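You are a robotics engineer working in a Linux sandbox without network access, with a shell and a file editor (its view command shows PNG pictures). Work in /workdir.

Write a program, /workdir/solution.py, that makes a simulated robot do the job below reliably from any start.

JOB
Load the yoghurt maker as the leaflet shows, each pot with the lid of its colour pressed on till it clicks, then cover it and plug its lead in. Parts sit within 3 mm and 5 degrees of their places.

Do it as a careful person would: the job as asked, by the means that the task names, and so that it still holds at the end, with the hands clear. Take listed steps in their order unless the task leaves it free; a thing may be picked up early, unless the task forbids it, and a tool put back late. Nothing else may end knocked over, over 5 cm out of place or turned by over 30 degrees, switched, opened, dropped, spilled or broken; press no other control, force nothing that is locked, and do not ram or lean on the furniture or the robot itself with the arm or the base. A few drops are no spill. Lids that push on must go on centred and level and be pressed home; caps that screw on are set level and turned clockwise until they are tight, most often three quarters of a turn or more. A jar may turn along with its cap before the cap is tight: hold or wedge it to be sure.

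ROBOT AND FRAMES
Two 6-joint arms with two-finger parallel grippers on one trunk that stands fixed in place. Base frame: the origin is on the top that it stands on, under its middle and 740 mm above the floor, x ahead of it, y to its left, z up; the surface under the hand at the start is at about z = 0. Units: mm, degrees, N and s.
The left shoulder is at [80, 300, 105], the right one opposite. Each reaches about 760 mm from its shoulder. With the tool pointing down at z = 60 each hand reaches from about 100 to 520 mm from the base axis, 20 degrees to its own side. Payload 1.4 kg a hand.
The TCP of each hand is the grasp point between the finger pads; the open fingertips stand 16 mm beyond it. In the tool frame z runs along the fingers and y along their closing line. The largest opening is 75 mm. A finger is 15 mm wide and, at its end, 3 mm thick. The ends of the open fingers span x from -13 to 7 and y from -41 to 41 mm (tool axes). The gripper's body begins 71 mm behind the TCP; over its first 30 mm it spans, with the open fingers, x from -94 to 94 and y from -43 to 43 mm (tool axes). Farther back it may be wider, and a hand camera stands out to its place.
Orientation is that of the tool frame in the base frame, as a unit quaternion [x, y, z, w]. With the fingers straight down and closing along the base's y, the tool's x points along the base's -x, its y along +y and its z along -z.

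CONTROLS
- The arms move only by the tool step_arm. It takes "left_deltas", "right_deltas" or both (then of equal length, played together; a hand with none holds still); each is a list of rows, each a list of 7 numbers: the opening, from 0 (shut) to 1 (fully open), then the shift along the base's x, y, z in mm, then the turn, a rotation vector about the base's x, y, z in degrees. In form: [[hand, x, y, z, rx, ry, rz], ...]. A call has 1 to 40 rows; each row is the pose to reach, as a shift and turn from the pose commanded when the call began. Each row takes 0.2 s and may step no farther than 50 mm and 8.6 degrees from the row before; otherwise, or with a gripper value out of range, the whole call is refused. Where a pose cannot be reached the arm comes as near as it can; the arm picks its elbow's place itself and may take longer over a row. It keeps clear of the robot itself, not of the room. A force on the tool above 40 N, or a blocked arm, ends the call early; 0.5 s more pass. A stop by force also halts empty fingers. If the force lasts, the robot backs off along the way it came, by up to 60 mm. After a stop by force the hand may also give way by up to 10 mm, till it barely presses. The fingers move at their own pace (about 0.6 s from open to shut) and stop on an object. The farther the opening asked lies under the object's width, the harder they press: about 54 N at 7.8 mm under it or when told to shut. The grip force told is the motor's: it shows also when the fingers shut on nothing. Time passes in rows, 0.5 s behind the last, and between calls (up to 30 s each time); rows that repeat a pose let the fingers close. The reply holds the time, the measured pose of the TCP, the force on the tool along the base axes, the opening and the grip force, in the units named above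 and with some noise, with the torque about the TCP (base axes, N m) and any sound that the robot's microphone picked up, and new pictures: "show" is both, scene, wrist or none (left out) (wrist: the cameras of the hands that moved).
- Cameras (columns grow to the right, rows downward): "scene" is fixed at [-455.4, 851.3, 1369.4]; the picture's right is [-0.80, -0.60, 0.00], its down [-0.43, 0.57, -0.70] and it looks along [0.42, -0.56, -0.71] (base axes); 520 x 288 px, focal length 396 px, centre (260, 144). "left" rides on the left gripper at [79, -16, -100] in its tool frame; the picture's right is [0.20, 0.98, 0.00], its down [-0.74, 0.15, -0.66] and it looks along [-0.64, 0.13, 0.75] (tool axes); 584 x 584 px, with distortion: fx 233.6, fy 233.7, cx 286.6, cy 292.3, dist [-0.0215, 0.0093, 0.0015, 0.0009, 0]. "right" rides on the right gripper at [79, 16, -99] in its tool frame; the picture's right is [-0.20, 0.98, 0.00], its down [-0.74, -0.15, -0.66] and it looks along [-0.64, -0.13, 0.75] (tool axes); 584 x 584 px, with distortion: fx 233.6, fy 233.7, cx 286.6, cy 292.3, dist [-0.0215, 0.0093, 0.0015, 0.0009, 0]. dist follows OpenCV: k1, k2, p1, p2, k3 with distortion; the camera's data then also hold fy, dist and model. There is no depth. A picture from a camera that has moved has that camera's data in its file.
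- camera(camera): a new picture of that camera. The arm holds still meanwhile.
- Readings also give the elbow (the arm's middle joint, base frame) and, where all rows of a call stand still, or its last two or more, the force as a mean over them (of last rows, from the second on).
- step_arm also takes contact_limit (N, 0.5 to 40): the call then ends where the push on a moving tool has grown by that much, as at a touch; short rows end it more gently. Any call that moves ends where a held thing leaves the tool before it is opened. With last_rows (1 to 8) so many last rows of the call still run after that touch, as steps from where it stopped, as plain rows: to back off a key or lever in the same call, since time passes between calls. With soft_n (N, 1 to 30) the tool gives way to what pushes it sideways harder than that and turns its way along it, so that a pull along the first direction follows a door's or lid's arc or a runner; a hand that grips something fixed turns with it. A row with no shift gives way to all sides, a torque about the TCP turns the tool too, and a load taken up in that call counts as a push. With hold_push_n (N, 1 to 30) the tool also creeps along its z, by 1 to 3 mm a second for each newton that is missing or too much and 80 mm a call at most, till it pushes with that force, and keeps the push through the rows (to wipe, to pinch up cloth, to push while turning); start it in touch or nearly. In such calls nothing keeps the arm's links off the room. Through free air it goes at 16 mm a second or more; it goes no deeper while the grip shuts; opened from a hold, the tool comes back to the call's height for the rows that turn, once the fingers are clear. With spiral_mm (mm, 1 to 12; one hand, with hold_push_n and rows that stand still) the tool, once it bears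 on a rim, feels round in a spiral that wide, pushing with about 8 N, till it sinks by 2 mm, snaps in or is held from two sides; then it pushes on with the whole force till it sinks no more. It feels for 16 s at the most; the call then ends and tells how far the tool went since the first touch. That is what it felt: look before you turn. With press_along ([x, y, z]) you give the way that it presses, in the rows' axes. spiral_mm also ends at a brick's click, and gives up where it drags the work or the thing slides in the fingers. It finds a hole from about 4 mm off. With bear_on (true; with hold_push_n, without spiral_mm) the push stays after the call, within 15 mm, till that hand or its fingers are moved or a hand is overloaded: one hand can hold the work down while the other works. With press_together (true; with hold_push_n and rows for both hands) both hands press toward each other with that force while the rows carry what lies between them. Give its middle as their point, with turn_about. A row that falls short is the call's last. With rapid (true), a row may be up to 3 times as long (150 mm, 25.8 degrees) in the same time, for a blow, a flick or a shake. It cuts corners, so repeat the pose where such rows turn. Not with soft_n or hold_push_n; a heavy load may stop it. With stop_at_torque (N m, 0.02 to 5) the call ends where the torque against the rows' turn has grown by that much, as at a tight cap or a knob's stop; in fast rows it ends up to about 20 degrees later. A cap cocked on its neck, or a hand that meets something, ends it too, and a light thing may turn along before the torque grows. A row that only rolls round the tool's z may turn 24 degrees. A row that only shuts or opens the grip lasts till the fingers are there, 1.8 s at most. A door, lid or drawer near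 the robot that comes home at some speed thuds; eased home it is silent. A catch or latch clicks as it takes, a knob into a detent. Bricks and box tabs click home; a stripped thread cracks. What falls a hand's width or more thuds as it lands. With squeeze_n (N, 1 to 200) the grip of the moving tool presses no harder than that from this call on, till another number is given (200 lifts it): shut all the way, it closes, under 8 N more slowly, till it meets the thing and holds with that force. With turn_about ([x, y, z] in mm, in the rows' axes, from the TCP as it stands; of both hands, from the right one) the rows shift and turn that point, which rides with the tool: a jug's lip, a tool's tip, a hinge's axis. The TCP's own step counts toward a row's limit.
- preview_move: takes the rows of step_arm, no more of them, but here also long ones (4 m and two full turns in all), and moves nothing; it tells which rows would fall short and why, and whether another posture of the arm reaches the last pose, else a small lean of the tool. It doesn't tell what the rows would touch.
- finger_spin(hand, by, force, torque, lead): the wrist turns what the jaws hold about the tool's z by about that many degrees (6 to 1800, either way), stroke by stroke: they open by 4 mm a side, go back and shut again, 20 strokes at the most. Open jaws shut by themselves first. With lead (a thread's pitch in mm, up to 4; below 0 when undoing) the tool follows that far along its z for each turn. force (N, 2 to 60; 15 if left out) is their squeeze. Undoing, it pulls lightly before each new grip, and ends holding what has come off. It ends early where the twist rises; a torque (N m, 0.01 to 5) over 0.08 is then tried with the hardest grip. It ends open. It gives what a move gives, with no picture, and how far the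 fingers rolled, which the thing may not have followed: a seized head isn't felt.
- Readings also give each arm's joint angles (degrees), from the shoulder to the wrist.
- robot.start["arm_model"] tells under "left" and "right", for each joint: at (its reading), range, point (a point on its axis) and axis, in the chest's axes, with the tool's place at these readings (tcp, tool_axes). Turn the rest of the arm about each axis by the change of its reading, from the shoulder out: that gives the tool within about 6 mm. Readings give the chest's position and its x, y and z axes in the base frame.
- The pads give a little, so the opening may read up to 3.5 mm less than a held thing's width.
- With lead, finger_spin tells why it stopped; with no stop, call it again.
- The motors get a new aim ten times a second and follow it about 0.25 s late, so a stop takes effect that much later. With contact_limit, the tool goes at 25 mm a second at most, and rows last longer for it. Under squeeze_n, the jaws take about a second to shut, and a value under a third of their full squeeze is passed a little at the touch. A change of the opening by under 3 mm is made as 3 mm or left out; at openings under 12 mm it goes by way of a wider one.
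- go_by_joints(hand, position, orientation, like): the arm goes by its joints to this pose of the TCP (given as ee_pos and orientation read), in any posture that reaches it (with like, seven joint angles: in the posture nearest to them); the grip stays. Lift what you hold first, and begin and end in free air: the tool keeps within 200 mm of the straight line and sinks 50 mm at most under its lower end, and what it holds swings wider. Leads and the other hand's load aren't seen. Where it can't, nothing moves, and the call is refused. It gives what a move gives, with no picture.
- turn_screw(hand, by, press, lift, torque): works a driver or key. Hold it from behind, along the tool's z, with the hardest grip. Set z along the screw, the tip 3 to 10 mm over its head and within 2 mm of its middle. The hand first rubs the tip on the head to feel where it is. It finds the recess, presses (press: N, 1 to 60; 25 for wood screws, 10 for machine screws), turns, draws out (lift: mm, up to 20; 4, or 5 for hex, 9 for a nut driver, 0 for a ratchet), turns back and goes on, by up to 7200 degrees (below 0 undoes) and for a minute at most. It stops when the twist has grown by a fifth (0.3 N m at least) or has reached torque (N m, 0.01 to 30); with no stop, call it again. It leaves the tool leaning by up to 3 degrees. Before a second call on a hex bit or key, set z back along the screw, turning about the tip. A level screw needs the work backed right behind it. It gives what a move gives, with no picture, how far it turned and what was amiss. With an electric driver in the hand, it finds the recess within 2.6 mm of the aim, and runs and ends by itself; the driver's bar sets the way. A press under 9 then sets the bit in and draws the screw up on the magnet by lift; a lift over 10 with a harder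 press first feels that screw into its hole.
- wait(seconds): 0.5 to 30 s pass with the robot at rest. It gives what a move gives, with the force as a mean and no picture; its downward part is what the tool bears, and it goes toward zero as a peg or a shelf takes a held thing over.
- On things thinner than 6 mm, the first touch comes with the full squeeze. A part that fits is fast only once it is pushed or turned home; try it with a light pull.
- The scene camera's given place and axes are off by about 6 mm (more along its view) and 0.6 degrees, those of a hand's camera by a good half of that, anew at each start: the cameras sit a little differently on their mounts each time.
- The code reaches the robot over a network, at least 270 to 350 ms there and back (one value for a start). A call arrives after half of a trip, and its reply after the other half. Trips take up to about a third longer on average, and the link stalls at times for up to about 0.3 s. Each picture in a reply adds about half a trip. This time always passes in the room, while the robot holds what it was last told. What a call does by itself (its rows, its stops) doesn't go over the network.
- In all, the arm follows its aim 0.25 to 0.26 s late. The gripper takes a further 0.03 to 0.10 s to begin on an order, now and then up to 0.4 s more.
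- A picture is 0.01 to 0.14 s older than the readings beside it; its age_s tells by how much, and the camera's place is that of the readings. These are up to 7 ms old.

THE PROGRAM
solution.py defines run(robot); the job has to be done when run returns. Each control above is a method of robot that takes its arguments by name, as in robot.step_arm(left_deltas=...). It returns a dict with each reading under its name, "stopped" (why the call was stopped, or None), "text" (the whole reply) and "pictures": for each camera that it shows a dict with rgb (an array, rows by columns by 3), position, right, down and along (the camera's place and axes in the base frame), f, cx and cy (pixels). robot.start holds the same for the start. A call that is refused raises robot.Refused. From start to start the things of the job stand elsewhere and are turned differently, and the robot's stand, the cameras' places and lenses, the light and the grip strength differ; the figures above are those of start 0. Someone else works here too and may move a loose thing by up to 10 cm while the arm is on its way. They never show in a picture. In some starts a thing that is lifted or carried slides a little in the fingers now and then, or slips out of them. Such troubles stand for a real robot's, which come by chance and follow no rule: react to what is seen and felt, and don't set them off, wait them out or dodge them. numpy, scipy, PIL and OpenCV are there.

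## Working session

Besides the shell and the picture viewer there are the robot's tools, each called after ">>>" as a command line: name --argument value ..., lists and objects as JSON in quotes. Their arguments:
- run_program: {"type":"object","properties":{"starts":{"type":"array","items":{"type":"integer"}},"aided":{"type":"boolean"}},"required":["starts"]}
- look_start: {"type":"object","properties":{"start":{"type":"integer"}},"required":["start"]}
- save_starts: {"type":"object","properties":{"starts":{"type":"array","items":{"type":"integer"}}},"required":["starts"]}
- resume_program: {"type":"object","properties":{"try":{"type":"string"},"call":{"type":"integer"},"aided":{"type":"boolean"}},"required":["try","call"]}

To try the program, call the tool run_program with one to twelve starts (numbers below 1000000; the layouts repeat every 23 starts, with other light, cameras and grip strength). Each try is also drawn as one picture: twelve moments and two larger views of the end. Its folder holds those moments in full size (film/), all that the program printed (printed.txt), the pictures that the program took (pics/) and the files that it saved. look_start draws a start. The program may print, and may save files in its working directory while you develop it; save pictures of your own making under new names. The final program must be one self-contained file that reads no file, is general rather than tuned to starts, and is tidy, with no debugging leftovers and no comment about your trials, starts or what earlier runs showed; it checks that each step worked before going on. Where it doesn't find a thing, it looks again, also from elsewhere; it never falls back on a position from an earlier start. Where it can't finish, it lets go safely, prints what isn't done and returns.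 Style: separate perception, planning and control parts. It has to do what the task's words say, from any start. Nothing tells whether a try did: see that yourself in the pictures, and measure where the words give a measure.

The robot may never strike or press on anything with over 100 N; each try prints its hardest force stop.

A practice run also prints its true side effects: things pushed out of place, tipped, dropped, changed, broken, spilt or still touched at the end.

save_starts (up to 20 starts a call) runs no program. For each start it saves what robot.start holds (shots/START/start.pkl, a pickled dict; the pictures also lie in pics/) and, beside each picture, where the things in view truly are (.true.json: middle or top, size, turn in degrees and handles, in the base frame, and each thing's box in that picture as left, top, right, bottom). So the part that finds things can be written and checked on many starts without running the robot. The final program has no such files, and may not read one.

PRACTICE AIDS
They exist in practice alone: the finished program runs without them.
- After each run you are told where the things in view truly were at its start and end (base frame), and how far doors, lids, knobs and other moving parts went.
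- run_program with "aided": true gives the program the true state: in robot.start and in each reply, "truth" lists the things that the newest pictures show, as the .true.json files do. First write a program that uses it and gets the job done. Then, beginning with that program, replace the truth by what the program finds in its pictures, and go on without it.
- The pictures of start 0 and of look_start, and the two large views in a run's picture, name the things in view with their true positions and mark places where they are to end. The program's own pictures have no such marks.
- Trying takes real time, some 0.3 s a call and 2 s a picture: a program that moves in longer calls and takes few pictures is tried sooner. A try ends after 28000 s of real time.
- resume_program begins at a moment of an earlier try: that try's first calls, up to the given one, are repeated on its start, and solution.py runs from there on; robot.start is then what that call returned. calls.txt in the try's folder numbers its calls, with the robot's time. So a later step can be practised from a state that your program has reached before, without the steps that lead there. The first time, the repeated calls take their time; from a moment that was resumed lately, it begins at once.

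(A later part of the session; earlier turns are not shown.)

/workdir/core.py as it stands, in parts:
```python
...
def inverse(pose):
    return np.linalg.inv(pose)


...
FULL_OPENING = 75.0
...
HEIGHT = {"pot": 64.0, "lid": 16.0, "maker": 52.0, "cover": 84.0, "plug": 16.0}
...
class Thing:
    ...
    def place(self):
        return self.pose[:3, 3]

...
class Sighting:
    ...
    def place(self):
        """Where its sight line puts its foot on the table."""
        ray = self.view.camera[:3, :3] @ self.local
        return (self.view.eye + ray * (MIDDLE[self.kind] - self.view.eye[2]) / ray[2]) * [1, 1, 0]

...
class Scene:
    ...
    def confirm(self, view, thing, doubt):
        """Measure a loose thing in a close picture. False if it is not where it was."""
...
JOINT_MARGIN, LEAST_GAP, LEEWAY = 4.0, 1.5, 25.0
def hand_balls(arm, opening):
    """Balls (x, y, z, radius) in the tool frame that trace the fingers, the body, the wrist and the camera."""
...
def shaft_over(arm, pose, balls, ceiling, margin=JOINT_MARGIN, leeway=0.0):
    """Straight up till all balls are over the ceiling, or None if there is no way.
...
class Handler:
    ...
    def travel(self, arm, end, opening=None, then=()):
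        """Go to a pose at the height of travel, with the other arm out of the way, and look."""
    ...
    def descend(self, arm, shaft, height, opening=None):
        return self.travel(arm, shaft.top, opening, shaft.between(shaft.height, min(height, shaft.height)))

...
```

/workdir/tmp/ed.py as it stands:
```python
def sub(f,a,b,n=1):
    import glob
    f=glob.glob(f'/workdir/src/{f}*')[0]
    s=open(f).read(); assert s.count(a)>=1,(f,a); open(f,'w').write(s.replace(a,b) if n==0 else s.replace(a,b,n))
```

```bash
cd /workdir && PYTHONPATH=tmp python3 - <<'E'
from ed import sub
sub('75','''        view = self.travel(move.arm, move.pick.top, move.pick.opening or FULL_OPENING)
''','''        arm, opening = move.arm, move.pick.opening or FULL_OPENING
        over = shaft_over(arm, move.pick.top, hand_balls(arm, opening), self.planner.ceiling, 0, LEEWAY) or move.pick
        view = self.travel(arm, over.top, opening)
''')
sub('75','''        hold, top = inverse(thing.pose) @ shaft.pose, thing.place[2] + HEIGHT[thing.kind]
''','''        hold, top = inverse(thing.pose) @ shaft.pose, max(0.0, thing.place[2]) + HEIGHT[thing.kind]
''')
sub('75','''        if not self.scene.confirm(self.descend(arm, shaft, near, shaft.opening), thing, 5):
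            raise''','''        hidden = (move.action, thing.kind) == ("drag", "cover")     # shut fingers may hide its knob
        if not self.scene.confirm(self.descend(arm, shaft, near, shaft.opening), thing, 5) and not hidden:
            raise''')
E
./mk && cat exp/dev.py | head -120
```

```text
import pickle,sys,os,copy,traceback,time as _time
np.set_printoptions(precision=1,suppress=True,linewidth=200)
RESUME=None
class Rec:
    def __init__(s,r,n=0): s.r=r; s.start=r.start; s.Refused=r.Refused; s.n=n; s.t=0; s.now=r.start.get('truth') or []; s.log=[]
    def __getattr__(s,n):
        def f(**k):
            o=getattr(s.r,n)(**k); s.n+=1; s.t=o.get('time_s',s.t); s.now=o.get('truth') or s.now
            x=[l for l in o['text'].split('\n') if not l.startswith(('left_','right_','time_s','chest','stops so far','every row')) and 'joints allow a turn' not in l]
            if x and x!=['taken']: T('!',' | '.join(x)[:230])
            s.log.append((s.n,{a:b for a,b in o.items() if a not in('pictures','text')})); return o
        return f
REC=None; TR=[]; VIEWS=[]; JOB=None
def T(*a): TR.append(f'{REC.n} {REC.t:.0f}s '+' '.join(str(round(x,2)) if isinstance(x,float) else str(x) for x in a))
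def tru(kind,near):
    nm={'pot':'yoghurt pot','lid':'lid','cover':'cover','plug':'plug','maker':'maker'}[kind]
    c=[t for t in REC.now if t['name'].endswith(nm)]
    if not c: return None
    t=min(c,key=lambda t:length(np.array(t['centre'])-near)); P=np.array(t['centre'],float)
    if kind=='maker': return apply(standing(P*[1,1,0],t['yaw']+180),[-9.5,-4.2,0]),wrap(t['yaw']+180)
    return P-[0,0,HEIGHT[kind]/2],t['tilt']
def wrapm(cls,name,after):
    old=getattr(cls,name)
    def f(self,*a,**k):
        r=old(self,*a,**k); after(self,r,*a,**k); return r
    setattr(cls,name,f)
FITS=[]
_fe=fit_edges
def fit_edges(*a,**k):
    f=_fe(*a,**k); FITS.append(f); del FITS[:-400]; return f
fs=lambda n=1:' '.join(f'{f.share:.2f}/{f.count}' for f in FITS[-n:])
def dsc(a,p): return f"t{lean(p@DOWN):.0f}/{wrap(bearing(np.cross(p[:3,1],UP))-bearing(p[:3,3]-a.linkage.base)):.0f}"
def onview(a,v):
    if len(REC.log)>1 and a.name+'_ee_pos' in REC.log[-2][1]:
        d=length(np.subtract(REC.log[-1][1][a.name+'_ee_pos'],REC.log[-2][1][a.name+'_ee_pos']))
        if d>.5 and (not VIEWS or VIEWS[-1]['n']!=REC.n): T(' drift',d)
    S=JOB.scene; VIEWS.append(dict(n=REC.n,arm=a.name,pic={k:x for k,x in v.picture.items() if k!='rgb'},mount=v.mount,tool=v.tool,opening=v.opening,load=copy.deepcopy(a.load),maker=copy.deepcopy(S.maker),fitted=copy.deepcopy(S.fitted),loose=copy.deepcopy(S.loose),truth=REC.now,by=sys._getframe(3).f_code.co_name))
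wrapm(Arm,'view',onview)
wrapm(Scene,'confirm',lambda s,r,v,t,d:T(' confirm',t.name,r,t.place,fs(),tru(t.kind,t.place)))
_tm=Scene.track_maker
def tm(s,*a):
    del FITS[:]; r=_tm(s,*a); f=max(FITS,key=lambda f:f.count*f.share); T(' maker',r,s.maker.place,bearing(s.maker.pose[:,0]),f'{f.share:.2f}/{f.count} n{len(FITS)}',tru('maker',s.maker.place)); return r
Scene.track_maker=tm
wrapm(Scene,'track_socket',lambda s,r,*a:T(' socket',r,apply(s.maker.pose,[133,0,0]),fs(2)))
wrapm(Scene,'admit',lambda s,r,v,p:T(' admit',r,fs(),FITS[-1].pose[:3,3]-s.on_maker(p).place,tru(p.kind,s.on_maker(p).place)))
_ml=measure_load
def measure_load(v,l):
    del FITS[:]; _ml(v,l); FITS[1:]=[best_fit(FITS[1:] or FITS)] if FITS else []
def onload(s,r,a):
    G=inverse(a.load.pose); T(' load',apply(G,[0,0,9]),'pitch',lean(G@DOWN),'lean',lean(r[1].pose),r[1].place,fs(2),'w',a.opening,tru(a.load.kind,r[1].place))
wrapm(Handler,'check_load',onload)
wrapm(Arm,'sink',lambda a,r,sh,**k:T(' sink',float(r),'off',difference(sh.pose,a.tool)[:2],'F',a.force))
wrapm(Arm,"bear",lambda a,r,g,w,F,l,j=False:T('  bear',F,difference(g,a.tool),a.force,a.snapped))
wrapm(Planner,'next_move',lambda s,m,t,g:T('plan',len(t),*((m.action,m.arm.name,m.thing.name,m.thing.place,dsc(m.arm,m.pick.pose),m.goal,float(m.cost)) if m else ())))
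wrapm(Planner,'maker_turn',lambda s,r,p,**k:T('turn',r,p.place,bearing(p.pose[:,0])))
wrapm(Planner,'lookout',lambda s,r,p,a=None:T('lookout',p))
wrapm(Job,'survey',lambda s,r:T('survey',s.scene.maker.place,[a.calibration.offsets for a in s.arms],' '.join(f'{t.colour[0]}{t.kind[:2]}{t.support:.1f}@{t.place[0]:.0f},{t.place[1]:.0f}' for t in s.scene.loose)))
def onq(s,r,action,*a):
    if r: T('TROUBLE',action.__name__,r); print(REC.n,action.__name__,a if action.__name__!='park' else '',str(r)[:100])
wrapm(Job,'quietly',onq)
_att=Job.attempt; STATES={}
def att(self,action,args):
    i=[(s[1].__name__,s[2]) for s in _steps(self)].index((action.__name__,args)); T('STEP',i,action.__name__,args,f'cpu{_time.process_time():.0f}')
    STATES[i]=pickle.dumps(dict(n=REC.n,scene={k:([vars(t) for t in v] if k in('loose','fitted') else vars(v) if k=='maker' and v else v) for k,v in vars(self.scene).items()},arms=[(a.calibration.offsets,a.calibration.mount,a.aim,a.asked_opening) for a in self.arms]))
    return _att(self,action,args)
Job.attempt=att; _steps=Job.steps
def run(robot):
    global REC,JOB
    REC=Rec(robot)
    if RESUME:
        st=pickle.loads(pickle.load(open(f'/workdir/runs/{RESUME[0]}/states.pkl','rb'))[RESUME[1]]); REC.n=st['n']
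        REC.start=dict(robot.start,pictures={h:dict(position=[0,0,0],right=[1,0,0],down=[0,1,0],along=[0,0,1]) for h in('left','right')})
    JOB=Job(REC)
    if RESUME:
        for k,v in st['scene'].items(): setattr(JOB.scene,k,[Thing(**t) for t in v] if k in('loose','fitted') else Thing(**v) if k=='maker' else v)
        for a,(o,m,aim,op) in zip(JOB.arms,st['arms']): a.calibration.adopt(o); a.calibration.mount=m; a.aim=aim; a.asked_opening=op; a.reply=dict(a.reply,pictures={})
        Job.steps=lambda s:_steps(s)[RESUME[1]:RESUME[2]]
    try: JOB.run()
    except Exception: print(traceback.format_exc()[-900:])
    finally:
        open('trace.txt','w').write('\n'.join(TR)+'\n'); pickle.dump(STATES,open('states.pkl','wb'))
        pickle.dump(([{k:(vars(x) if isinstance(x,Thing) else [vars(t) for t in x] if k in('loose','fitted') else x) for k,x in v.items()} for v in VIEWS],REC.log),open('views.pkl','wb'))
        print('calls',REC.n,'time',REC.t,'cpu',round(_time.process_time()))
```

>>> run_program --starts '[46,52,54,58,59,60,67,48,53]' --aided true

```text
start 46: the program ran to its end; ended at 1301 s after 673 calls; force stops 1, the hardest at 43 N; side effects: none; picture: runs/052_start46/film.png
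truly, at the start (base frame, mm): yoghurt maker middle [265.0, -302.0, 26.0], turned -8.0 degrees; plain yoghurt pot middle [523.0, -390.0, 32.0], turned -179.0 degrees; damson yoghurt pot middle [516.0, -531.0, 32.0], turned 77.0 degrees; quince yoghurt pot middle [536.0, -301.0, 32.0], turned -174.0 degrees; damson yoghurt pot middle [256.0, -509.0, 32.0], turned -35.0 degrees; quince yoghurt pot middle [398.0, -483.0, 32.0], turned -178.0 degrees; damson yoghurt pot middle [325.0, -618.0, 32.0], turned -151.0 degrees; quince yoghurt pot middle [450.0, -658.0, 32.0], turned 9.0 degrees; clear cover middle [532.0, 22.0, 42.0], turned -87.0 degrees; white pot lid middle [115.0, -119.0, 8.0], turned 88.0 degrees; purple pot lid middle [136.0, 213.0, 8.0], turned 157.0 degrees; yellow pot lid middle [340.0, -21.0, 8.0], turned 10.0 degrees; purple pot lid middle [272.0, 75.0, 8.0], turned 78.0 degrees; yellow pot lid middle [157.0, -634.0, 8.0], turned 173.0 degrees; purple pot lid middle [459.0, -210.0, 8.0], turned -87.0 degrees; yellow pot lid middle [350.0, 219.0, 8.0], turned -57.0 degrees
truly, at the end (base frame, mm): yoghurt maker middle [292.0, -294.0, 26.0], turned -97.0 degrees; plain yoghurt pot middle [293.0, -302.0, 56.0], turned -169.0 degrees; quince yoghurt pot middle [228.0, -329.0, 56.0], turned 130.0 degrees; damson yoghurt pot middle [284.0, -373.0, 56.0], turned -51.0 degrees; quince yoghurt pot middle [303.0, -231.0, 56.0], turned -164.0 degrees; damson yoghurt pot middle [237.0, -259.0, 56.0], turned -103.0 degrees; quince yoghurt pot middle [352.0, -345.0, 56.0], turned 42.0 degrees; clear cover middle [295.0, -303.0, 86.0], turned -122.0 degrees; white pot lid middle [293.0, -302.0, 84.0], turned 29.0 degrees; purple pot lid middle [360.0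, -274.0, 84.0], turned 3.0 degrees; yellow pot lid middle [228.0, -329.0, 84.0], turned -46.0 degrees; purple pot lid middle [237.0, -259.0, 84.0], turned 14.0 degrees; yellow pot lid middle [303.0, -231.0, 84.0], turned -113.0 degrees; purple pot lid middle [284.0, -373.0, 84.0], turned -163.0 degrees; yellow pot lid middle [352.0, -345.0, 84.0], turned -127.0 degrees; lead plug middle [312.0, -156.0, 23.0], turned 173.0 degrees
456 lid_pot ('purple', 6) the left hand does not get to where it should
The maker is loaded, covered and plugged in.
calls 673 time 1301.3 cpu 168

start 52: the program ran to its end; ended at 1442 s after 750 calls; force stops 0; side effects: none; picture: runs/052_start52/film.png
truly, at the start (base frame, mm): yoghurt maker middle [251.0, -349.0, 26.0], turned 4.0 degrees; plain yoghurt pot middle [519.0, -483.0, 32.0], turned -106.0 degrees; damson yoghurt pot middle [400.0, -583.0, 32.0], turned 59.0 degrees; quince yoghurt pot middle [76.0, -630.0, 32.0], turned 101.0 degrees; damson yoghurt pot middle [443.0, -339.0, 32.0], turned -161.0 degrees; quince yoghurt pot middle [78.0, -534.0, 32.0], turned 92.0 degrees; damson yoghurt pot middle [537.0, -594.0, 32.0], turned -151.0 degrees; quince yoghurt pot middle [296.0, -528.0, 32.0], turned -86.0 degrees; clear cover middle [513.0, 72.0, 42.0], turned -85.0 degrees; white pot lid middle [317.0, 225.0, 8.0], turned -96.0 degrees; purple pot lid middle [257.0, 79.0, 8.0], turned -85.0 degrees; yellow pot lid middle [346.0, 120.0, 8.0], turned 19.0 degrees; purple pot lid middle [75.0, 100.0, 8.0], turned 120.0 degrees; yellow pot lid middle [403.0, -679.0, 8.0], turned 48.0 degrees; purple pot lid middle [152.0, -129.0, 8.0], turned 146.0 degrees; yellow pot lid middle [56.0, -102.0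, 8.0], turned -35.0 degrees
truly, at the end (base frame, mm): yoghurt maker middle [269.0, -340.0, 26.0], turned -104.0 degrees; plain yoghurt pot middle [269.0, -348.0, 56.0], turned -95.0 degrees; damson yoghurt pot middle [251.0, -418.0, 56.0], turned 37.0 degrees; quince yoghurt pot middle [199.0, -368.0, 56.0], turned 141.0 degrees; damson yoghurt pot middle [217.0, -298.0, 56.0], turned -175.0 degrees; quince yoghurt pot middle [320.0, -398.0, 56.0], turned 155.0 degrees; damson yoghurt pot middle [338.0, -328.0, 56.0], turned -125.0 degrees; quince yoghurt pot middle [286.0, -278.0, 56.0], turned -51.0 degrees; clear cover middle [270.0, -349.0, 86.0], turned -152.0 degrees; white pot lid middle [269.0, -348.0, 84.0], turned -173.0 degrees; purple pot lid middle [217.0, -298.0, 84.0], turned -162.0 degrees; yellow pot lid middle [286.0, -278.0, 84.0], turned -47.0 degrees; purple pot lid middle [251.0, -418.0, 84.0], turned -90.0 degrees; yellow pot lid middle [199.0, -368.0, 84.0], turned 31.0 degrees; purple pot lid middle [338.0, -328.0, 84.0], turned 73.0 degrees; yellow pot lid middle [320.0, -398.0, 84.0], turned -87.0 degrees
264 load_pot ('yellow', 1) the yellow pot has slipped out of the fingers
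472 lid_pot ('purple', 4) the right arm was stopped
The maker is loaded, covered and plugged in.
calls 750 time 1442.0 cpu 148

start 54: the program ran to its end; ended at 1575 s after 768 calls; force stops 0; side effects: none; picture: runs/052_start54/film.png
truly, at the start (base frame, mm): yoghurt maker middle [411.0, -295.0, 26.0], turned -176.0 degrees; plain yoghurt pot middle [533.0, -651.0, 32.0], turned -86.0 degrees; damson yoghurt pot middle [353.0, -511.0, 32.0], turned -98.0 degrees; quince yoghurt pot middle [403.0, -626.0, 32.0], turned -72.0 degrees; damson yoghurt pot middle [131.0, -606.0, 32.0], turned 72.0 degrees; quince yoghurt pot middle [243.0, -659.0, 32.0], turned 65.0 degrees; damson yoghurt pot middle [487.0, -574.0, 32.0], turned -94.0 degrees; quince yoghurt pot middle [452.0, -482.0, 32.0], turned -27.0 degrees; clear cover middle [511.0, 25.0, 42.0], turned -94.0 degrees; white pot lid middle [475.0, 211.0, 8.0], turned 138.0 degrees; purple pot lid middle [126.0, -206.0, 8.0], turned -84.0 degrees; yellow pot lid middle [175.0, -80.0, 8.0], turned -55.0 degrees; purple pot lid middle [340.0, 46.0, 8.0], turned -78.0 degrees; yellow pot lid middle [131.0, -399.0, 8.0], turned 96.0 degrees; yellow pot lid middle [344.0, 189.0, 8.0], turned 80.0 degrees; cactus middle [645.0, 290.0, 81.0], turned -56.0 degrees
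truly, at the end (base frame, mm): yoghurt maker middle [396.0, -295.0, 26.0], turned -75.0 degrees; plain yoghurt pot middle [401.0, -301.0, 56.0], turned -31.0 degrees; damson yoghurt pot middle [330.0, -283.0, 56.0], turned -59.0 degrees; quince yoghurt pot middle [349.0, -353.0, 56.0], turned -69.0 degrees; damson yoghurt pot middle [418.0, -371.0, 56.0], turned 108.0 degrees; quince yoghurt pot middle [381.0, -233.0, 56.0], turned 140.0 degrees; quince yoghurt pot middle [469.0, -320.0, 56.0], turned 11.0 degrees; clear cover middle [401.0, -302.0, 86.0], turned -130.0 degrees; white pot lid middle [401.0, -301.0, 84.0], turned 102.0 degrees; purple pot lid middle [450.0, -251.0, 84.0], turned -106.0 degrees; yellow pot lid middle [381.0, -233.0, 84.0], turned -106.0 degrees; purple pot lid middle [418.0, -371.0, 84.0], turned -171.0 degrees; yellow pot lid middle [469.0, -320.0, 84.0], turned 109.0 degrees; yellow pot lid middle [349.0, -353.0, 84.0], turned -21.0 degrees
108 load_pot ('white', 0) the right arm was stopped
196 load_pot ('purple', 4) the purple pot is no longer where it was
The maker is loaded, covered and plugged in.
calls 768 time 1574.9 cpu 272

start 58: the program ran to its end; ended at 1328 s after 710 calls; force stops 0; side effects: none; picture: runs/052_start58/film.png
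truly, at the start (base frame, mm): yoghurt maker middle [375.0, 252.0, 26.0], turned 89.0 degrees; plain yoghurt pot middle [506.0, 68.0, 32.0], turned 91.0 degrees; damson yoghurt pot middle [174.0, 257.0, 32.0], turned 162.0 degrees; quince yoghurt pot middle [238.0, 43.0, 32.0], turned 152.0 degrees; damson yoghurt pot middle [393.0, 63.0, 32.0], turned -155.0 degrees; quince yoghurt pot middle [88.0, 137.0, 32.0], turned -119.0 degrees; damson yoghurt pot middle [416.0, -188.0, 32.0], turned -125.0 degrees; quince yoghurt pot middle [449.0, -20.0, 32.0], turned 91.0 degrees; clear cover middle [491.0, 586.0, 42.0], turned -87.0 degrees; white pot lid middle [233.0, 635.0, 8.0], turned -91.0 degrees; purple pot lid middle [208.0, 795.0, 8.0], turned -47.0 degrees; yellow pot lid middle [122.0, 501.0, 8.0], turned -63.0 degrees; purple pot lid middle [5.0, 604.0, 8.0], turned -144.0 degrees; yellow pot lid middle [120.0, -155.0, 8.0], turned 103.0 degrees; purple pot lid middle [298.0, 498.0, 8.0], turned -75.0 degrees; yellow pot lid middle [359.0, 792.0, 8.0], turned -147.0 degrees
truly, at the end (base frame, mm): yoghurt maker middle [385.0, 273.0, 26.0], turned -55.0 degrees; plain yoghurt pot middle [391.0, 267.0, 56.0], turned 113.0 degrees; damson yoghurt pot middle [319.0, 262.0, 56.0], turned 142.0 degrees; damson yoghurt pot middle [422.0, 333.0, 56.0], turned -98.0 degrees; quince yoghurt pot middle [464.0, 273.0, 56.0], turned -85.0 degrees; damson yoghurt pot middle [432.0, 208.0, 56.0], turned -131.0 degrees; quince yoghurt pot middle [360.0, 203.0, 56.0], turned 113.0 degrees; clear cover middle [392.0, 268.0, 86.0], turned -127.0 degrees; white pot lid middle [391.0, 267.0, 84.0], turned -176.0 degrees; purple pot lid middle [422.0, 333.0, 84.0],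 turned -102.0 degrees; yellow pot lid middle [351.0, 327.0, 84.0], turned -165.0 degrees; purple pot lid middle [319.0, 262.0, 84.0], turned 104.0 degrees; yellow pot lid middle [360.0, 203.0, 84.0], turned -147.0 degrees; purple pot lid middle [432.0, 208.0, 84.0], turned -131.0 degrees; yellow pot lid middle [464.0, 273.0, 84.0], turned 133.0 degrees; lead plug middle [307.0, 390.0, 22.0], turned -146.0 degrees
The maker is loaded, covered and plugged in.
calls 710 time 1327.6 cpu 122

start 59: the program ran to its end; ended at 1550 s after 833 calls; force stops 0; side effects: none; picture: runs/052_start59/film.png
truly, at the start (base frame, mm): yoghurt maker middle [396.0, 180.0, 26.0], turned -135.0 degrees; plain yoghurt pot middle [109.0, -18.0, 32.0], turned 49.0 degrees; damson yoghurt pot middle [209.0, 76.0, 32.0], turned 75.0 degrees; quince yoghurt pot middle [287.0, -27.0, 32.0], turned -60.0 degrees; damson yoghurt pot middle [523.0, 57.0, 32.0], turned 28.0 degrees; quince yoghurt pot middle [95.0, 122.0, 32.0], turned 38.0 degrees; damson yoghurt pot middle [161.0, -87.0, 32.0], turned 83.0 degrees; quince yoghurt pot middle [351.0, -112.0, 32.0], turned -12.0 degrees; clear cover middle [784.0, 320.0, 42.0], turned -128.0 degrees; white pot lid middle [647.0, 422.0, 8.0], turned -139.0 degrees; purple pot lid middle [646.0, 613.0, 8.0], turned -18.0 degrees; yellow pot lid middle [466.0, 490.0, 8.0], turned -171.0 degrees; purple pot lid middle [279.0, 393.0, 8.0], turned -70.0 degrees; yellow pot lid middle [257.0, -162.0, 8.0], turned -117.0 degrees; purple pot lid middle [520.0, 403.0, 8.0], turned -116.0 degrees; yellow pot lid middle [706.0, 527.0, 8.0], turned 108.0 degrees
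truly, at the end (base frame, mm): yoghurt maker middle [397.0, 165.0, 26.0], turned -118.0 degrees; damson yoghurt pot middle [357.0, 218.0, 56.0], turned 101.0 degrees; quince yoghurt pot middle [429.0, 221.0, 56.0], turned -33.0 degrees; damson yoghurt pot middle [469.0, 160.0, 56.0], turned 36.0 degrees; clear cover middle [397.0, 157.0, 86.0], turned -122.0 degrees; white pot lid middle [397.0, 157.0, 84.0], turned -172.0 degrees; purple pot lid middle [469.0, 160.0, 84.0], turned -61.0 degrees; yellow pot lid middle [429.0, 221.0, 84.0], turned 138.0 degrees; purple pot lid middle [357.0, 218.0, 84.0], turned -122.0 degrees; yellow pot lid middle [324.0, 155.0, 84.0], turned -79.0 degrees; purple pot lid middle [362.0, 94.0, 84.0], turned -161.0 degrees; yellow pot lid middle [435.0, 97.0, 84.0], turned 124.0 degrees; lead plug middle [465.0, 288.0, 23.0], turned 153.0 degrees; succulent middle [194.0, -435.0, 53.0], turned 3.0 degrees
The maker is loaded, covered and plugged in.
calls 833 time 1549.4 cpu 114

start 60: the program ran to its end; ended at 1364 s after 744 calls; force stops 0; side effects: none; picture: runs/052_start60/film.png
truly, at the start (base frame, mm): yoghurt maker middle [396.0, 180.0, 26.0], turned -135.0 degrees; plain yoghurt pot middle [146.0, 33.0, 32.0], turned 18.0 degrees; damson yoghurt pot middle [274.0, 321.0, 32.0], turned -57.0 degrees; quince yoghurt pot middle [232.0, -117.0, 32.0], turned -51.0 degrees; damson yoghurt pot middle [349.0, -127.0, 32.0], turned 47.0 degrees; quince yoghurt pot middle [269.0, 56.0, 32.0], turned 51.0 degrees; damson yoghurt pot middle [148.0, 151.0, 32.0], turned -60.0 degrees; quince yoghurt pot middle [428.0, -35.0, 32.0], turned 15.0 degrees; clear cover middle [756.0, 323.0, 42.0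], turned -118.0 degrees; white pot lid middle [628.0, 468.0, 8.0], turned -66.0 degrees; purple pot lid middle [676.0, 587.0, 8.0], turned 135.0 degrees; yellow pot lid middle [381.0, 400.0, 8.0], turned -35.0 degrees; purple pot lid middle [582.0, 642.0, 8.0], turned -78.0 degrees; yellow pot lid middle [99.0, -148.0, 8.0], turned -131.0 degrees; purple pot lid middle [351.0, 583.0, 8.0], turned 145.0 degrees; yellow pot lid middle [492.0, 522.0, 8.0], turned -113.0 degrees
truly, at the end (base frame, mm): yoghurt maker middle [394.0, 182.0, 26.0], turned -131.0 degrees; plain yoghurt pot middle [391.0, 176.0, 56.0], turned 46.0 degrees; damson yoghurt pot middle [367.0, 243.0, 56.0], turned -103.0 degrees; quince yoghurt pot middle [438.0, 229.0, 56.0], turned 35.0 degrees; damson yoghurt pot middle [463.0, 161.0, 56.0], turned 82.0 degrees; quince yoghurt pot middle [320.0, 188.0, 56.0], turned 62.0 degrees; damson yoghurt pot middle [345.0, 120.0, 56.0], turned -65.0 degrees; quince yoghurt pot middle [415.0, 107.0, 56.0], turned 29.0 degrees; clear cover middle [392.0, 175.0, 86.0], turned -140.0 degrees; white pot lid middle [391.0, 176.0, 84.0], turned -118.0 degrees; purple pot lid middle [463.0, 161.0, 84.0], turned 77.0 degrees; yellow pot lid middle [438.0, 229.0, 84.0], turned -92.0 degrees; purple pot lid middle [345.0, 120.0, 84.0], turned -142.0 degrees; yellow pot lid middle [415.0, 107.0, 84.0], turned -60.0 degrees; purple pot lid middle [367.0, 243.0, 84.0], turned 62.0 degrees; yellow pot lid middle [320.0, 188.0, 84.0], turned -177.0 degrees
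53 load_pot ('white', 0) the white pot is no longer where it was
The maker is loaded, covered and plugged in.
calls 744 time 1364.2 cpu 133

start 67: the program ran to its end; ended at 1870 s after 847 calls; force stops 0; side effects: none; picture: runs/052_start67/film.png
truly, at the start (base frame, mm): yoghurt maker middle [467.0, 180.0, 26.0], turned -135.0 degrees; plain yoghurt pot middle [53.0, 83.0, 32.0], turned -61.0 degrees; damson yoghurt pot middle [271.0, -87.0, 32.0], turned -143.0 degrees; quince yoghurt pot middle [285.0, 92.0, 32.0], turned -144.0 degrees; damson yoghurt pot middle [433.0, -77.0, 32.0], turned 6.0 degrees; quince yoghurt pot middle [236.0, 235.0, 32.0], turned -4.0 degrees; damson yoghurt pot middle [358.0, -12.0, 32.0], turned -144.0 degrees; quince yoghurt pot middle [169.0, -11.0, 32.0], turned -74.0 degrees; clear cover middle [813.0, 287.0, 42.0], turned -133.0 degrees; white pot lid middle [593.0, 423.0, 8.0], turned -141.0 degrees; purple pot lid middle [698.0, 405.0, 8.0], turned -66.0 degrees; yellow pot lid middle [504.0, 452.0, 8.0], turned 144.0 degrees; purple pot lid middle [370.0, 408.0, 8.0], turned 143.0 degrees; yellow pot lid middle [142.0, -139.0, 8.0], turned -126.0 degrees; purple pot lid middle [426.0, 554.0, 8.0], turned -51.0 degrees; yellow pot lid middle [756.0, 509.0, 8.0], turned -95.0 degrees
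truly, at the end (base frame, mm): yoghurt maker middle [468.0, 165.0, 26.0], turned -106.0 degrees; plain yoghurt pot middle [469.0, 157.0, 56.0], turned 42.0 degrees; damson yoghurt pot middle [448.0, 88.0, 56.0], turned -95.0 degrees; quince yoghurt pot middle [398.0, 139.0, 56.0], turned -111.0 degrees; damson yoghurt pot middle [538.0, 175.0, 56.0], turned 36.0 degrees; quince yoghurt pot middle [519.0, 106.0, 56.0], turned -38.0 degrees; damson yoghurt pot middle [418.0, 209.0, 56.0], turned -112.0 degrees; quince yoghurt pot middle [488.0, 226.0, 56.0], turned -13.0 degrees; clear cover middle [792.0, 288.0, 42.0], turned -133.0 degrees; white pot lid middle [469.0, 157.0, 84.0], turned -174.0 degrees; purple pot lid middle [538.0, 175.0, 84.0], turned -135.0 degrees; yellow pot lid middle [398.0, 139.0, 84.0], turned 99.0 degrees; purple pot lid middle [448.0, 88.0, 84.0], turned 110.0 degrees; yellow pot lid middle [488.0, 226.0, 84.0], turned -56.0 degrees; purple pot lid middle [418.0, 209.0, 84.0], turned -100.0 degrees; yellow pot lid middle [519.0, 106.0, 84.0], turned -71.0 degrees
731 put_cover_on () no cover is to be found within reach
760 put_cover_on () no cover is to be found within reach
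788 put_cover_on () no cover is to be found within reach
816 put_cover_on () no cover is to be found within reach
844 put_cover_on () no cover is to be found within reach
Could not put the cover on: no cover is to be found within reach.
Not done: put the cover on; plug the lead in.
calls 847 time 1870.3 cpu 235

start 48: the program ran to its end; ended at 1346 s after 685 calls; force stops 0; side effects: none; picture: runs/052_start48/film.png
truly, at the start (base frame, mm): yoghurt maker middle [352.0, -292.0, 26.0], turned -90.0 degrees; plain yoghurt pot middle [289.0, -722.0, 32.0], turned 35.0 degrees; damson yoghurt pot middle [379.0, -562.0, 32.0], turned -171.0 degrees; quince yoghurt pot middle [393.0, -472.0, 32.0], turned -119.0 degrees; damson yoghurt pot middle [160.0, -436.0, 32.0], turned 119.0 degrees; quince yoghurt pot middle [497.0, -508.0, 32.0], turned 169.0 degrees; damson yoghurt pot middle [229.0, -526.0, 32.0], turned -74.0 degrees; quince yoghurt pot middle [534.0, -366.0, 32.0], turned 148.0 degrees; clear cover middle [544.0, 50.0, 42.0], turned -88.0 degrees; white pot lid middle [350.0, 33.0, 8.0], turned 13.0 degrees; purple pot lid middle [178.0, 181.0, 8.0], turned 167.0 degrees; yellow pot lid middle [45.0, -100.0, 8.0], turned -76.0 degrees; purple pot lid middle [197.0, 60.0, 8.0], turned -171.0 degrees; yellow pot lid middle [530.0, -627.0, 8.0], turned 41.0 degrees; purple pot lid middle [384.0, -57.0, 8.0], turned -96.0 degrees; yellow pot lid middle [342.0, 253.0, 8.0], turned -140.0 degrees
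truly, at the end (base frame, mm): yoghurt maker middle [353.0, -293.0, 26.0], turned -90.0 degrees; plain yoghurt pot middle [354.0, -300.0, 56.0], turned 97.0 degrees; damson yoghurt pot middle [354.0, -372.0, 56.0], turned -174.0 degrees; quince yoghurt pot middle [356.0, -229.0, 56.0], turned -93.0 degrees; damson yoghurt pot middle [417.0, -265.0, 56.0], turned 178.0 degrees; quince yoghurt pot middle [419.0, -336.0, 56.0], turned -171.0 degrees; damson yoghurt pot middle [292.0, -264.0, 56.0], turned -11.0 degrees; quince yoghurt pot middle [294.0, -335.0, 56.0], turned 163.0 degrees; clear cover middle [356.0, -300.0, 86.0], turned -125.0 degrees; white pot lid middle [354.0, -300.0, 84.0], turned -38.0 degrees; purple pot lid middle [417.0, -265.0, 84.0], turned 94.0 degrees; yellow pot lid middle [419.0, -336.0, 84.0], turned -164.0 degrees; purple pot lid middle [354.0, -372.0, 84.0], turned 74.0 degrees; yellow pot lid middle [356.0, -229.0, 84.0], turned 76.0 degrees; purple pot lid middle [292.0, -264.0, 84.0], turned -125.0 degrees; yellow pot lid middle [294.0, -335.0, 84.0], turned 176.0 degrees
155 load_pot ('purple', 6) the purple pot is no longer where it was
The maker is loaded, covered and plugged in.
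calls 685 time 1346.0 cpu 145

start 53: the program ran to its end; ended at 148 s after 47 calls; force stops 0; side effects: none; picture: runs/052_start53/film.png
truly, at the start (base frame, mm): yoghurt maker middle [396.0, 180.0, 26.0], turned -135.0 degrees; plain yoghurt pot middle [318.0, -160.0, 32.0], turned -103.0 degrees; damson yoghurt pot middle [184.0, 212.0, 32.0], turned 165.0 degrees; quince yoghurt pot middle [221.0, 94.0, 32.0], turned -159.0 degrees; damson yoghurt pot middle [86.0, -82.0, 32.0], turned -55.0 degrees; damson yoghurt pot middle [195.0, -1.0, 32.0], turned -28.0 degrees; quince yoghurt pot middle [304.0, -29.0, 32.0], turned -100.0 degrees; clear cover middle [752.0, 298.0, 42.0], turned -136.0 degrees; white pot lid middle [540.0, 694.0, 8.0], turned -22.0 degrees; purple pot lid middle [593.0, 391.0, 8.0], turned 68.0 degrees; yellow pot lid middle [318.0, 345.0, 8.0], turned -51.0 degrees; purple pot lid middle [651.0, 505.0, 8.0], turned 123.0 degrees; yellow pot lid middle [390.0, -78.0, 8.0], turned -95.0 degrees; purple pot lid middle [592.0, 104.0, 8.0], turned -11.0 degrees; yellow pot lid middle [471.0, 499.0, 8.0], turned 29.0 degrees; lead plug middle [464.0, 356.0, 8.0], turned 45.0 degrees
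truly, at the end (base frame, mm): yoghurt maker middle [396.0, 180.0, 26.0], turned -135.0 degrees; plain yoghurt pot middle [318.0, -160.0, 32.0], turned -103.0 degrees; damson yoghurt pot middle [184.0, 212.0, 32.0], turned 165.0 degrees; quince yoghurt pot middle [221.0, 94.0, 32.0], turned -159.0 degrees; damson yoghurt pot middle [86.0, -82.0, 32.0], turned -55.0 degrees; damson yoghurt pot middle [195.0, -1.0, 32.0], turned -28.0 degrees; quince yoghurt pot middle [304.0, -29.0, 32.0], turned -100.0 degrees; clear cover middle [752.0, 298.0, 42.0], turned -136.0 degrees; white pot lid middle [540.0, 694.0, 8.0], turned -22.0 degrees; purple pot lid middle [593.0, 391.0, 8.0], turned 68.0 degrees; yellow pot lid middle [318.0, 345.0, 8.0], turned -51.0 degrees; purple pot lid middle [651.0, 505.0, 8.0], turned 123.0 degrees; yellow pot lid middle [390.0, -78.0, 8.0], turned -95.0 degrees; purple pot lid middle [592.0, 104.0, 8.0], turned -11.0 degrees; yellow pot lid middle [471.0, 499.0, 8.0], turned 29.0 degrees; lead plug middle [464.0, 356.0, 8.0], turned 45.0 degrees
27 face_socket () there is no way to get the plug into the socket
31 face_socket () there is no way to get the plug into the socket
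35 face_socket () there is no way to get the plug into the socket
39 face_socket () there is no way to get the plug into the socket
43 face_socket () there is no way to get the plug into the socket
Could not turn the socket towards the plug: there is no way to get the plug into the socket.
Not done: turn the socket towards the plug; put a white pot in well 0; put a purple pot in well 2; put a purple pot in well 4; put a purple pot in well 6; put a yellow pot in well 1; put a yellow pot in well 3; put a yellow pot in well 5; press a white lid on the pot in well 0; press a purple lid on the pot in well 2; press a purple lid on the pot in well 4; press a purple lid on the pot in well 6; press a yellow lid on the pot in well 1; press a yellow lid on the pot in well 3; press a yellow lid on the pot in well 5; put the cover on; plug the lead in.
calls 47 time 148.2 cpu 38
```

```bash
cd /workdir && ls runs | tail -12; ./trc 052_start53 0 50 | head -40; echo; ./trc 052_start67 660 735 | head -70
```

```text
049_start13
050_start13
051_start13
052_start46
052_start48
052_start52
052_start53
052_start54
052_start58
052_start59
052_start60
052_start67
0 0s STEP 0 f () cpu1
24 61s survey [381.9 170.2   0. ] [[-0.1,  0.1,  0.3,  2.5, -1.6,  1.3,  2.8,  1.8, -0.7,  0.3, -0.5]), [ 0.2,  0. ,  0.1,  1.5,  0.3, -2.2, -2.8, -1.8, -0.7, -0.1, -0.6])] yli2.7@309,343 yli1.1@463,4
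24 61s STEP 1 face_socket () cpu32
24 61s lookout [  27.8 -291.     0. ]
27 104s  confirm plug False [  27.8 -291.     0. ] 0.00/0 ([464., 356.,   0.]), 90)
27 104s TROUBLE face_socket there is no way to get the plug into the socket
29 108s lookout [  27.8 -291.     0. ]
31 112s  confirm plug False [  27.8 -291.     0. ] 0.00/0 ([464., 356.,   0.]), 90)
31 112s TROUBLE face_socket there is no way to get the plug into the socket
33 116s lookout [  27.8 -291.     0. ]
35 118s  confirm plug False [  27.8 -291.     0. ] 0.00/0 ([464., 356.,   0.]), 90)
35 118s TROUBLE face_socket there is no way to get the plug into the socket
37 122s lookout [  27.8 -291.     0. ]
39 125s  confirm plug False [  27.8 -291.     0. ] 0.00/0 ([464., 356.,   0.]), 90)
39 125s TROUBLE face_socket there is no way to get the plug into the socket
41 129s lookout [  27.8 -291.     0. ]
43 132s  confirm plug False [  27.8 -291.     0. ] 0.00/0 ([464., 356.,   0.]), 90)
43 132s TROUBLE face_socket there is no way to get the plug into the socket

661 1241s  confirm cover True [812.3 287.9   6.9] 0.97/56 ([813., 287.,   0.]), 0)
661 1241s plan 1 drag left cover [812.3 287.9   6.9] t58/90 [732.3 289.2   6.9] 14.9
665 1254s  confirm cover True [813.1 288.2   7.6] 0.72/39 ([813., 287.,   0.]), 0)
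665 1254s plan 1 drag left cover [813.1 288.2   7.6] t58/90 [733.1 289.5   7.6] 14.9
669 1260s  confirm cover True [812.4 288.1   8.5] 0.70/38 ([813., 287.,   0.]), 0)
692 1290s  sink -1.71 off [ 0.8 -0.5] F [-4.8  1.   6.5]
693 1292s   bear 7.0 [ 0.7  0.3 -3.2  0.  -1.2  0.4] [ 1.9 -0.6  5.6] True
694 1293s   bear 7.0 [ 0.7  0.7 -3.4  0.1 -1.2  0.3] [3.1 0.7 6.4] True
695 1295s   bear 7.0 [ 1.8  1.5 -3.6  0.3 -1.7  0.6] [ 5.6 -0.5  6.9] True
696 1297s   bear 7.0 [ 1.4  1.1 -3.7  0.4 -1.7  0.7] [6.1 0.3 6.8] True
697 1298s   bear 7.0 [ 0.6  1.3 -3.9  0.4 -1.5  0.8] [ 5.2 -1.   6.6] True
698 1300s   bear 7.0 [ 0.5  1.2 -4.1  0.4 -1.4  0.8] [ 5.3 -0.5  6.6] True
699 1302s   bear 7.0 [-0.7  0.4 -4.   0.6 -1.3  0.6] [5.  0.4 6.9] True
700 1304s   bear 7.0 [-0.2  1.1 -4.2  0.6 -1.3  0.8] [ 5.1 -0.1  6.2] True
701 1305s   bear 7.0 [-0.5  1.2 -4.3  0.6 -1.3  0.8] [ 4.7 -1.1  6.3] True
702 1307s   bear 7.0 [-1.2  1.2 -4.7  0.6 -1.3  0.8] [4.4 0.4 6.1] True
703 1310s   bear 0 [-3.6  0.2 -0.   0.2 -1.   0.5] [2.2 0.1 0.1] True
704 1311s lookout [752.9 289.1   8.5]
706 1317s  confirm cover True [792.  289.    8.6] 0.95/55 ([792., 288.,   0.]), 0)
706 1317s plan 1
706 1317s lookout [792.  289.    8.6]
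708 1322s  confirm cover True [791.9 289.4   8.4] 0.93/54 ([792., 288.,   0.]), 0)
708 1322s  confirm cover False [814.5 290.4   0. ] 0.46/13 ([792., 288.,   0.]), 0)
708 1322s plan 1
708 1322s lookout [815.5 290.    0. ]
710 1325s  confirm cover True [792.2 290.4   8.5] 0.93/54 ([792., 288.,   0.]), 0)
710 1325s  confirm cover False [815.6 291.4   0. ] 0.43/13 ([792., 288.,   0.]), 0)
710 1325s plan 2
710 1325s lookout [552.4 134.3   4.6]
712 1332s plan 2
712 1332s lookout [320. 300.   0.]
714 1340s plan 2
714 1340s lookout [540. 300.   0.]
716 1348s  confirm white pot False [523.  334.2   0. ] 0.06/4 ([488., 226.,  24.]), 0)
716 1348s plan 2
716 1348s lookout [243.8 483.8   0. ]
718 1356s plan 2
718 1356s lookout [243.8 116.2   0. ]
720 1364s plan 2
720 1364s lookout [399.4 -39.4   0. ]
722 1372s  drift 0.54
722 1372s plan 2
722 1372s lookout [ 320. -300.    0.]
725 1388s plan 2
725 1388s lookout [ 243.8 -116.2    0. ]
727 1395s plan 2
727 1395s lookout [399.4  39.4   0. ]
729 1402s  drift 0.6
729 1402s plan 2
729 1402s lookout [ 243.8 -483.8    0. ]
731 1412s plan 2
731 1412s TROUBLE put_cover_on no cover is to be found within reach
733 1417s plan 2
733 1417s lookout [792.2 290.4   8.5]
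```

```bash
cd /workdir && grep -n "STEP 16" runs/052_start59/trace.txt runs/052_start60/trace.txt; n=$(grep "STEP 16" runs/052_start59/trace.txt | cut -d' ' -f1); ./trc 052_start59 $n $((n+75)) | head -50; n=$(grep "STEP 16" runs/052_start60/trace.txt | cut -d' ' -f1); ./trc 052_start60 $n $((n+25)) | head -20; grep survey runs/052_start53/trace.txt | sed 's/.*\]//' 
```

```text
runs/052_start59/trace.txt:325:666 1220s STEP 16 put_cover_on () cpu103
runs/052_start60/trace.txt:326:624 1147s STEP 16 put_cover_on () cpu126
666 1220s  admit True 0.98/46 [ 0.3 -0.1  0.5] ([435.,  98.,  76.]), 0)
666 1220s STEP 16 put_cover_on () cpu103
666 1220s plan 1 drag left cover [806.4 316.1   0. ] t58/90 [726.4 314.4   0. ] 14.8
668 1230s  drift 4.11
668 1230s  confirm cover False [787.2 309.3   0. ] 0.81/39 ([784., 320.,   0.]), 0)
668 1230s plan 0
668 1230s lookout [787.2 309.3   0. ]
671 1243s  confirm cover True [799.8 319.7   4.1] 0.90/53 ([784., 320.,   0.]), 0)
671 1243s plan 1 drag left cover [799.8 319.7   4.1] t52/90 [719.8 317.6   4.1] 14.5
674 1255s  drift 2.0
674 1255s  confirm cover True [807.6 318.3   9.3] 0.72/39 ([784., 320.,   0.]), 0)
674 1255s plan 1 drag left cover [807.6 318.3   9.3] t58/90 [727.7 316.4   9.3] 14.8
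677 1260s  confirm cover False [807.6 318.3   9.3] 0.57/30 ([784., 320.,   0.]), 0)
695 1284s  sink -4.13 off [-0.3 -0.5] F [-1.5  0.2  6.1]
696 1286s   bear 7.0 [ 3.6 -0.  -6.9  0.  -1.3 -0. ] [-6.1 -0.4  9.2] True
697 1287s   bear 7.0 [ 4.3  1.  -7.4 -0.  -1.6 -0.1] [-3.6 -0.2 10.3] True
698 1289s   bear 7.0 [ 7.9  1.4 -7.7  0.  -2.8  0.2] [5.4 0.  7.2] True
699 1291s   bear 7.0 [ 7.3  2.4 -7.9  0.1 -2.9  0.3] [5.6 0.4 6.5] True
700 1292s   bear 7.0 [ 7.7  2.1 -8.2  0.2 -2.9  0.3] [5.3 0.1 6.9] True
701 1294s   bear 7.0 [ 7.3  1.5 -7.9  0.2 -2.6  0.3] [ 5.9 -0.6  7. ] True
702 1296s   bear 7.0 [ 6.5  2.2 -8.1  0.2 -2.7  0.5] [ 5.5 -0.3  6.6] True
703 1298s   bear 7.0 [ 7.2  2.2 -8.2  0.3 -2.6  0.5] [5.6 0.  6.3] True
704 1299s   bear 7.0 [ 6.8  1.8 -8.2  0.4 -2.6  0.4] [4.9 0.1 6.5] True
705 1301s   bear 7.0 [ 5.6  1.4 -8.1  0.4 -2.5  0.5] [4.  0.3 6.8] True
706 1303s   bear 7.0 [ 5.5  1.9 -8.3  0.4 -2.6  0.4] [6.1 0.2 6.6] True
707 1305s   bear 0 [ 4.   0.4 -3.9  0.1 -2.2  0.3] [ 0.1 -0.3 -0.2] True
708 1307s lookout [747.7 316.8   9.3]
710 1313s  drift 0.81
710 1313s plan 1 drag left cover [793.9 318.6   0. ] t52/90 [714.  316.6   0. ] 14.4
714 1327s  confirm cover True [786.9 317.2  10.1] 0.69/36 ([765., 319.,   0.]), 0)
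714 1327s plan 1 stage left cover [786.9 317.2  10.1] t72/0 [360. 435.   0.] 9.02
718 1336s  confirm cover True [785.  317.8   8.8] 0.91/40 ([765., 319.,   0.]), 0)
724 1344s  sink 0.22 off [ 0.4 -0.8] F [-3.6  0.4  0.6]
728 1351s  drift 0.5
728 1351s  load [-2.7  0.  81.6] pitch 71.31 lean 1.08 [776.  320.1  57.6]  w 31.0 ([755., 318.,  45.]), 1)
731 1368s  load [-2.7  0.  81.6] pitch 71.31 lean 1.46 [357.7 433.9 164.9]  w 31.0 ([345., 430., 161.]), 1)
733 1375s  load [-2.7  0.  81.6] pitch 71.31 lean 2.06 [354.  433.1  24.5]  w 31.0 ([341., 431.,  21.]), 2)
624 1147s  drift 0.86
624 1147s  admit True 1.00/47 [ 0.9  0.8 -1.6] ([415., 107.,  76.]), 0)
624 1147s STEP 16 put_cover_on () cpu126
624 1147s plan 1 stage left cover [762.6 329.5   0. ] t60/0 [345. 435.   0.] 7.52
626 1156s  drift 0.64
626 1156s  confirm cover True [762.  326.1   6.4] 0.93/39 ([756., 323.,   0.]), 0)
626 1156s plan 1 stage left cover [762.  326.1   6.4] t60/0 [345. 435.   0.] 7.42
629 1161s  drift 0.57
629 1161s  confirm cover True [761.6 325.7   6.9] 0.98/43 ([756., 323.,   0.]), 0)
638 1173s  sink 0.07 off [-0.1 -0.2] F [ 5.9 -0.3 -0.3]
643 1180s  load [-1.1  0.  78.4] pitch 60.31 lean 2.11 [744.2 325.5  56.3]  w 31.2 ([741., 322.,  49.]), 2)
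646 1195s  load [-1.1  0.  78.4] pitch 60.31 lean 2.54 [336.1 429.8 150.4]  w 31.2 ([334., 430., 149.]), 2)
648 1202s  drift 0.59
648 1202s  load [-1.1  0.  78.4] pitch 60.31 lean 2.78 [335.7 431.3  22.6]  w 31.2 ([333., 431.,  21.]), 2)
 yli2.7@309,343 yli1.1@463,496 pli1.3@583,387 wli0.5@534,693 gco1.0@739,292 ypo2.2@212,90 ypo2.5@295,-33 yli2.2@378,-83 ppo1.6@186,-4 ppo1.1@76,-86 pli1.0@581,99 ypo1.1@18,101 dpl0.2@28,-291 pli0.3@643,501 wpo1.6@307,-164 ppo0.3@174,212 gco0.4@191,-429
```

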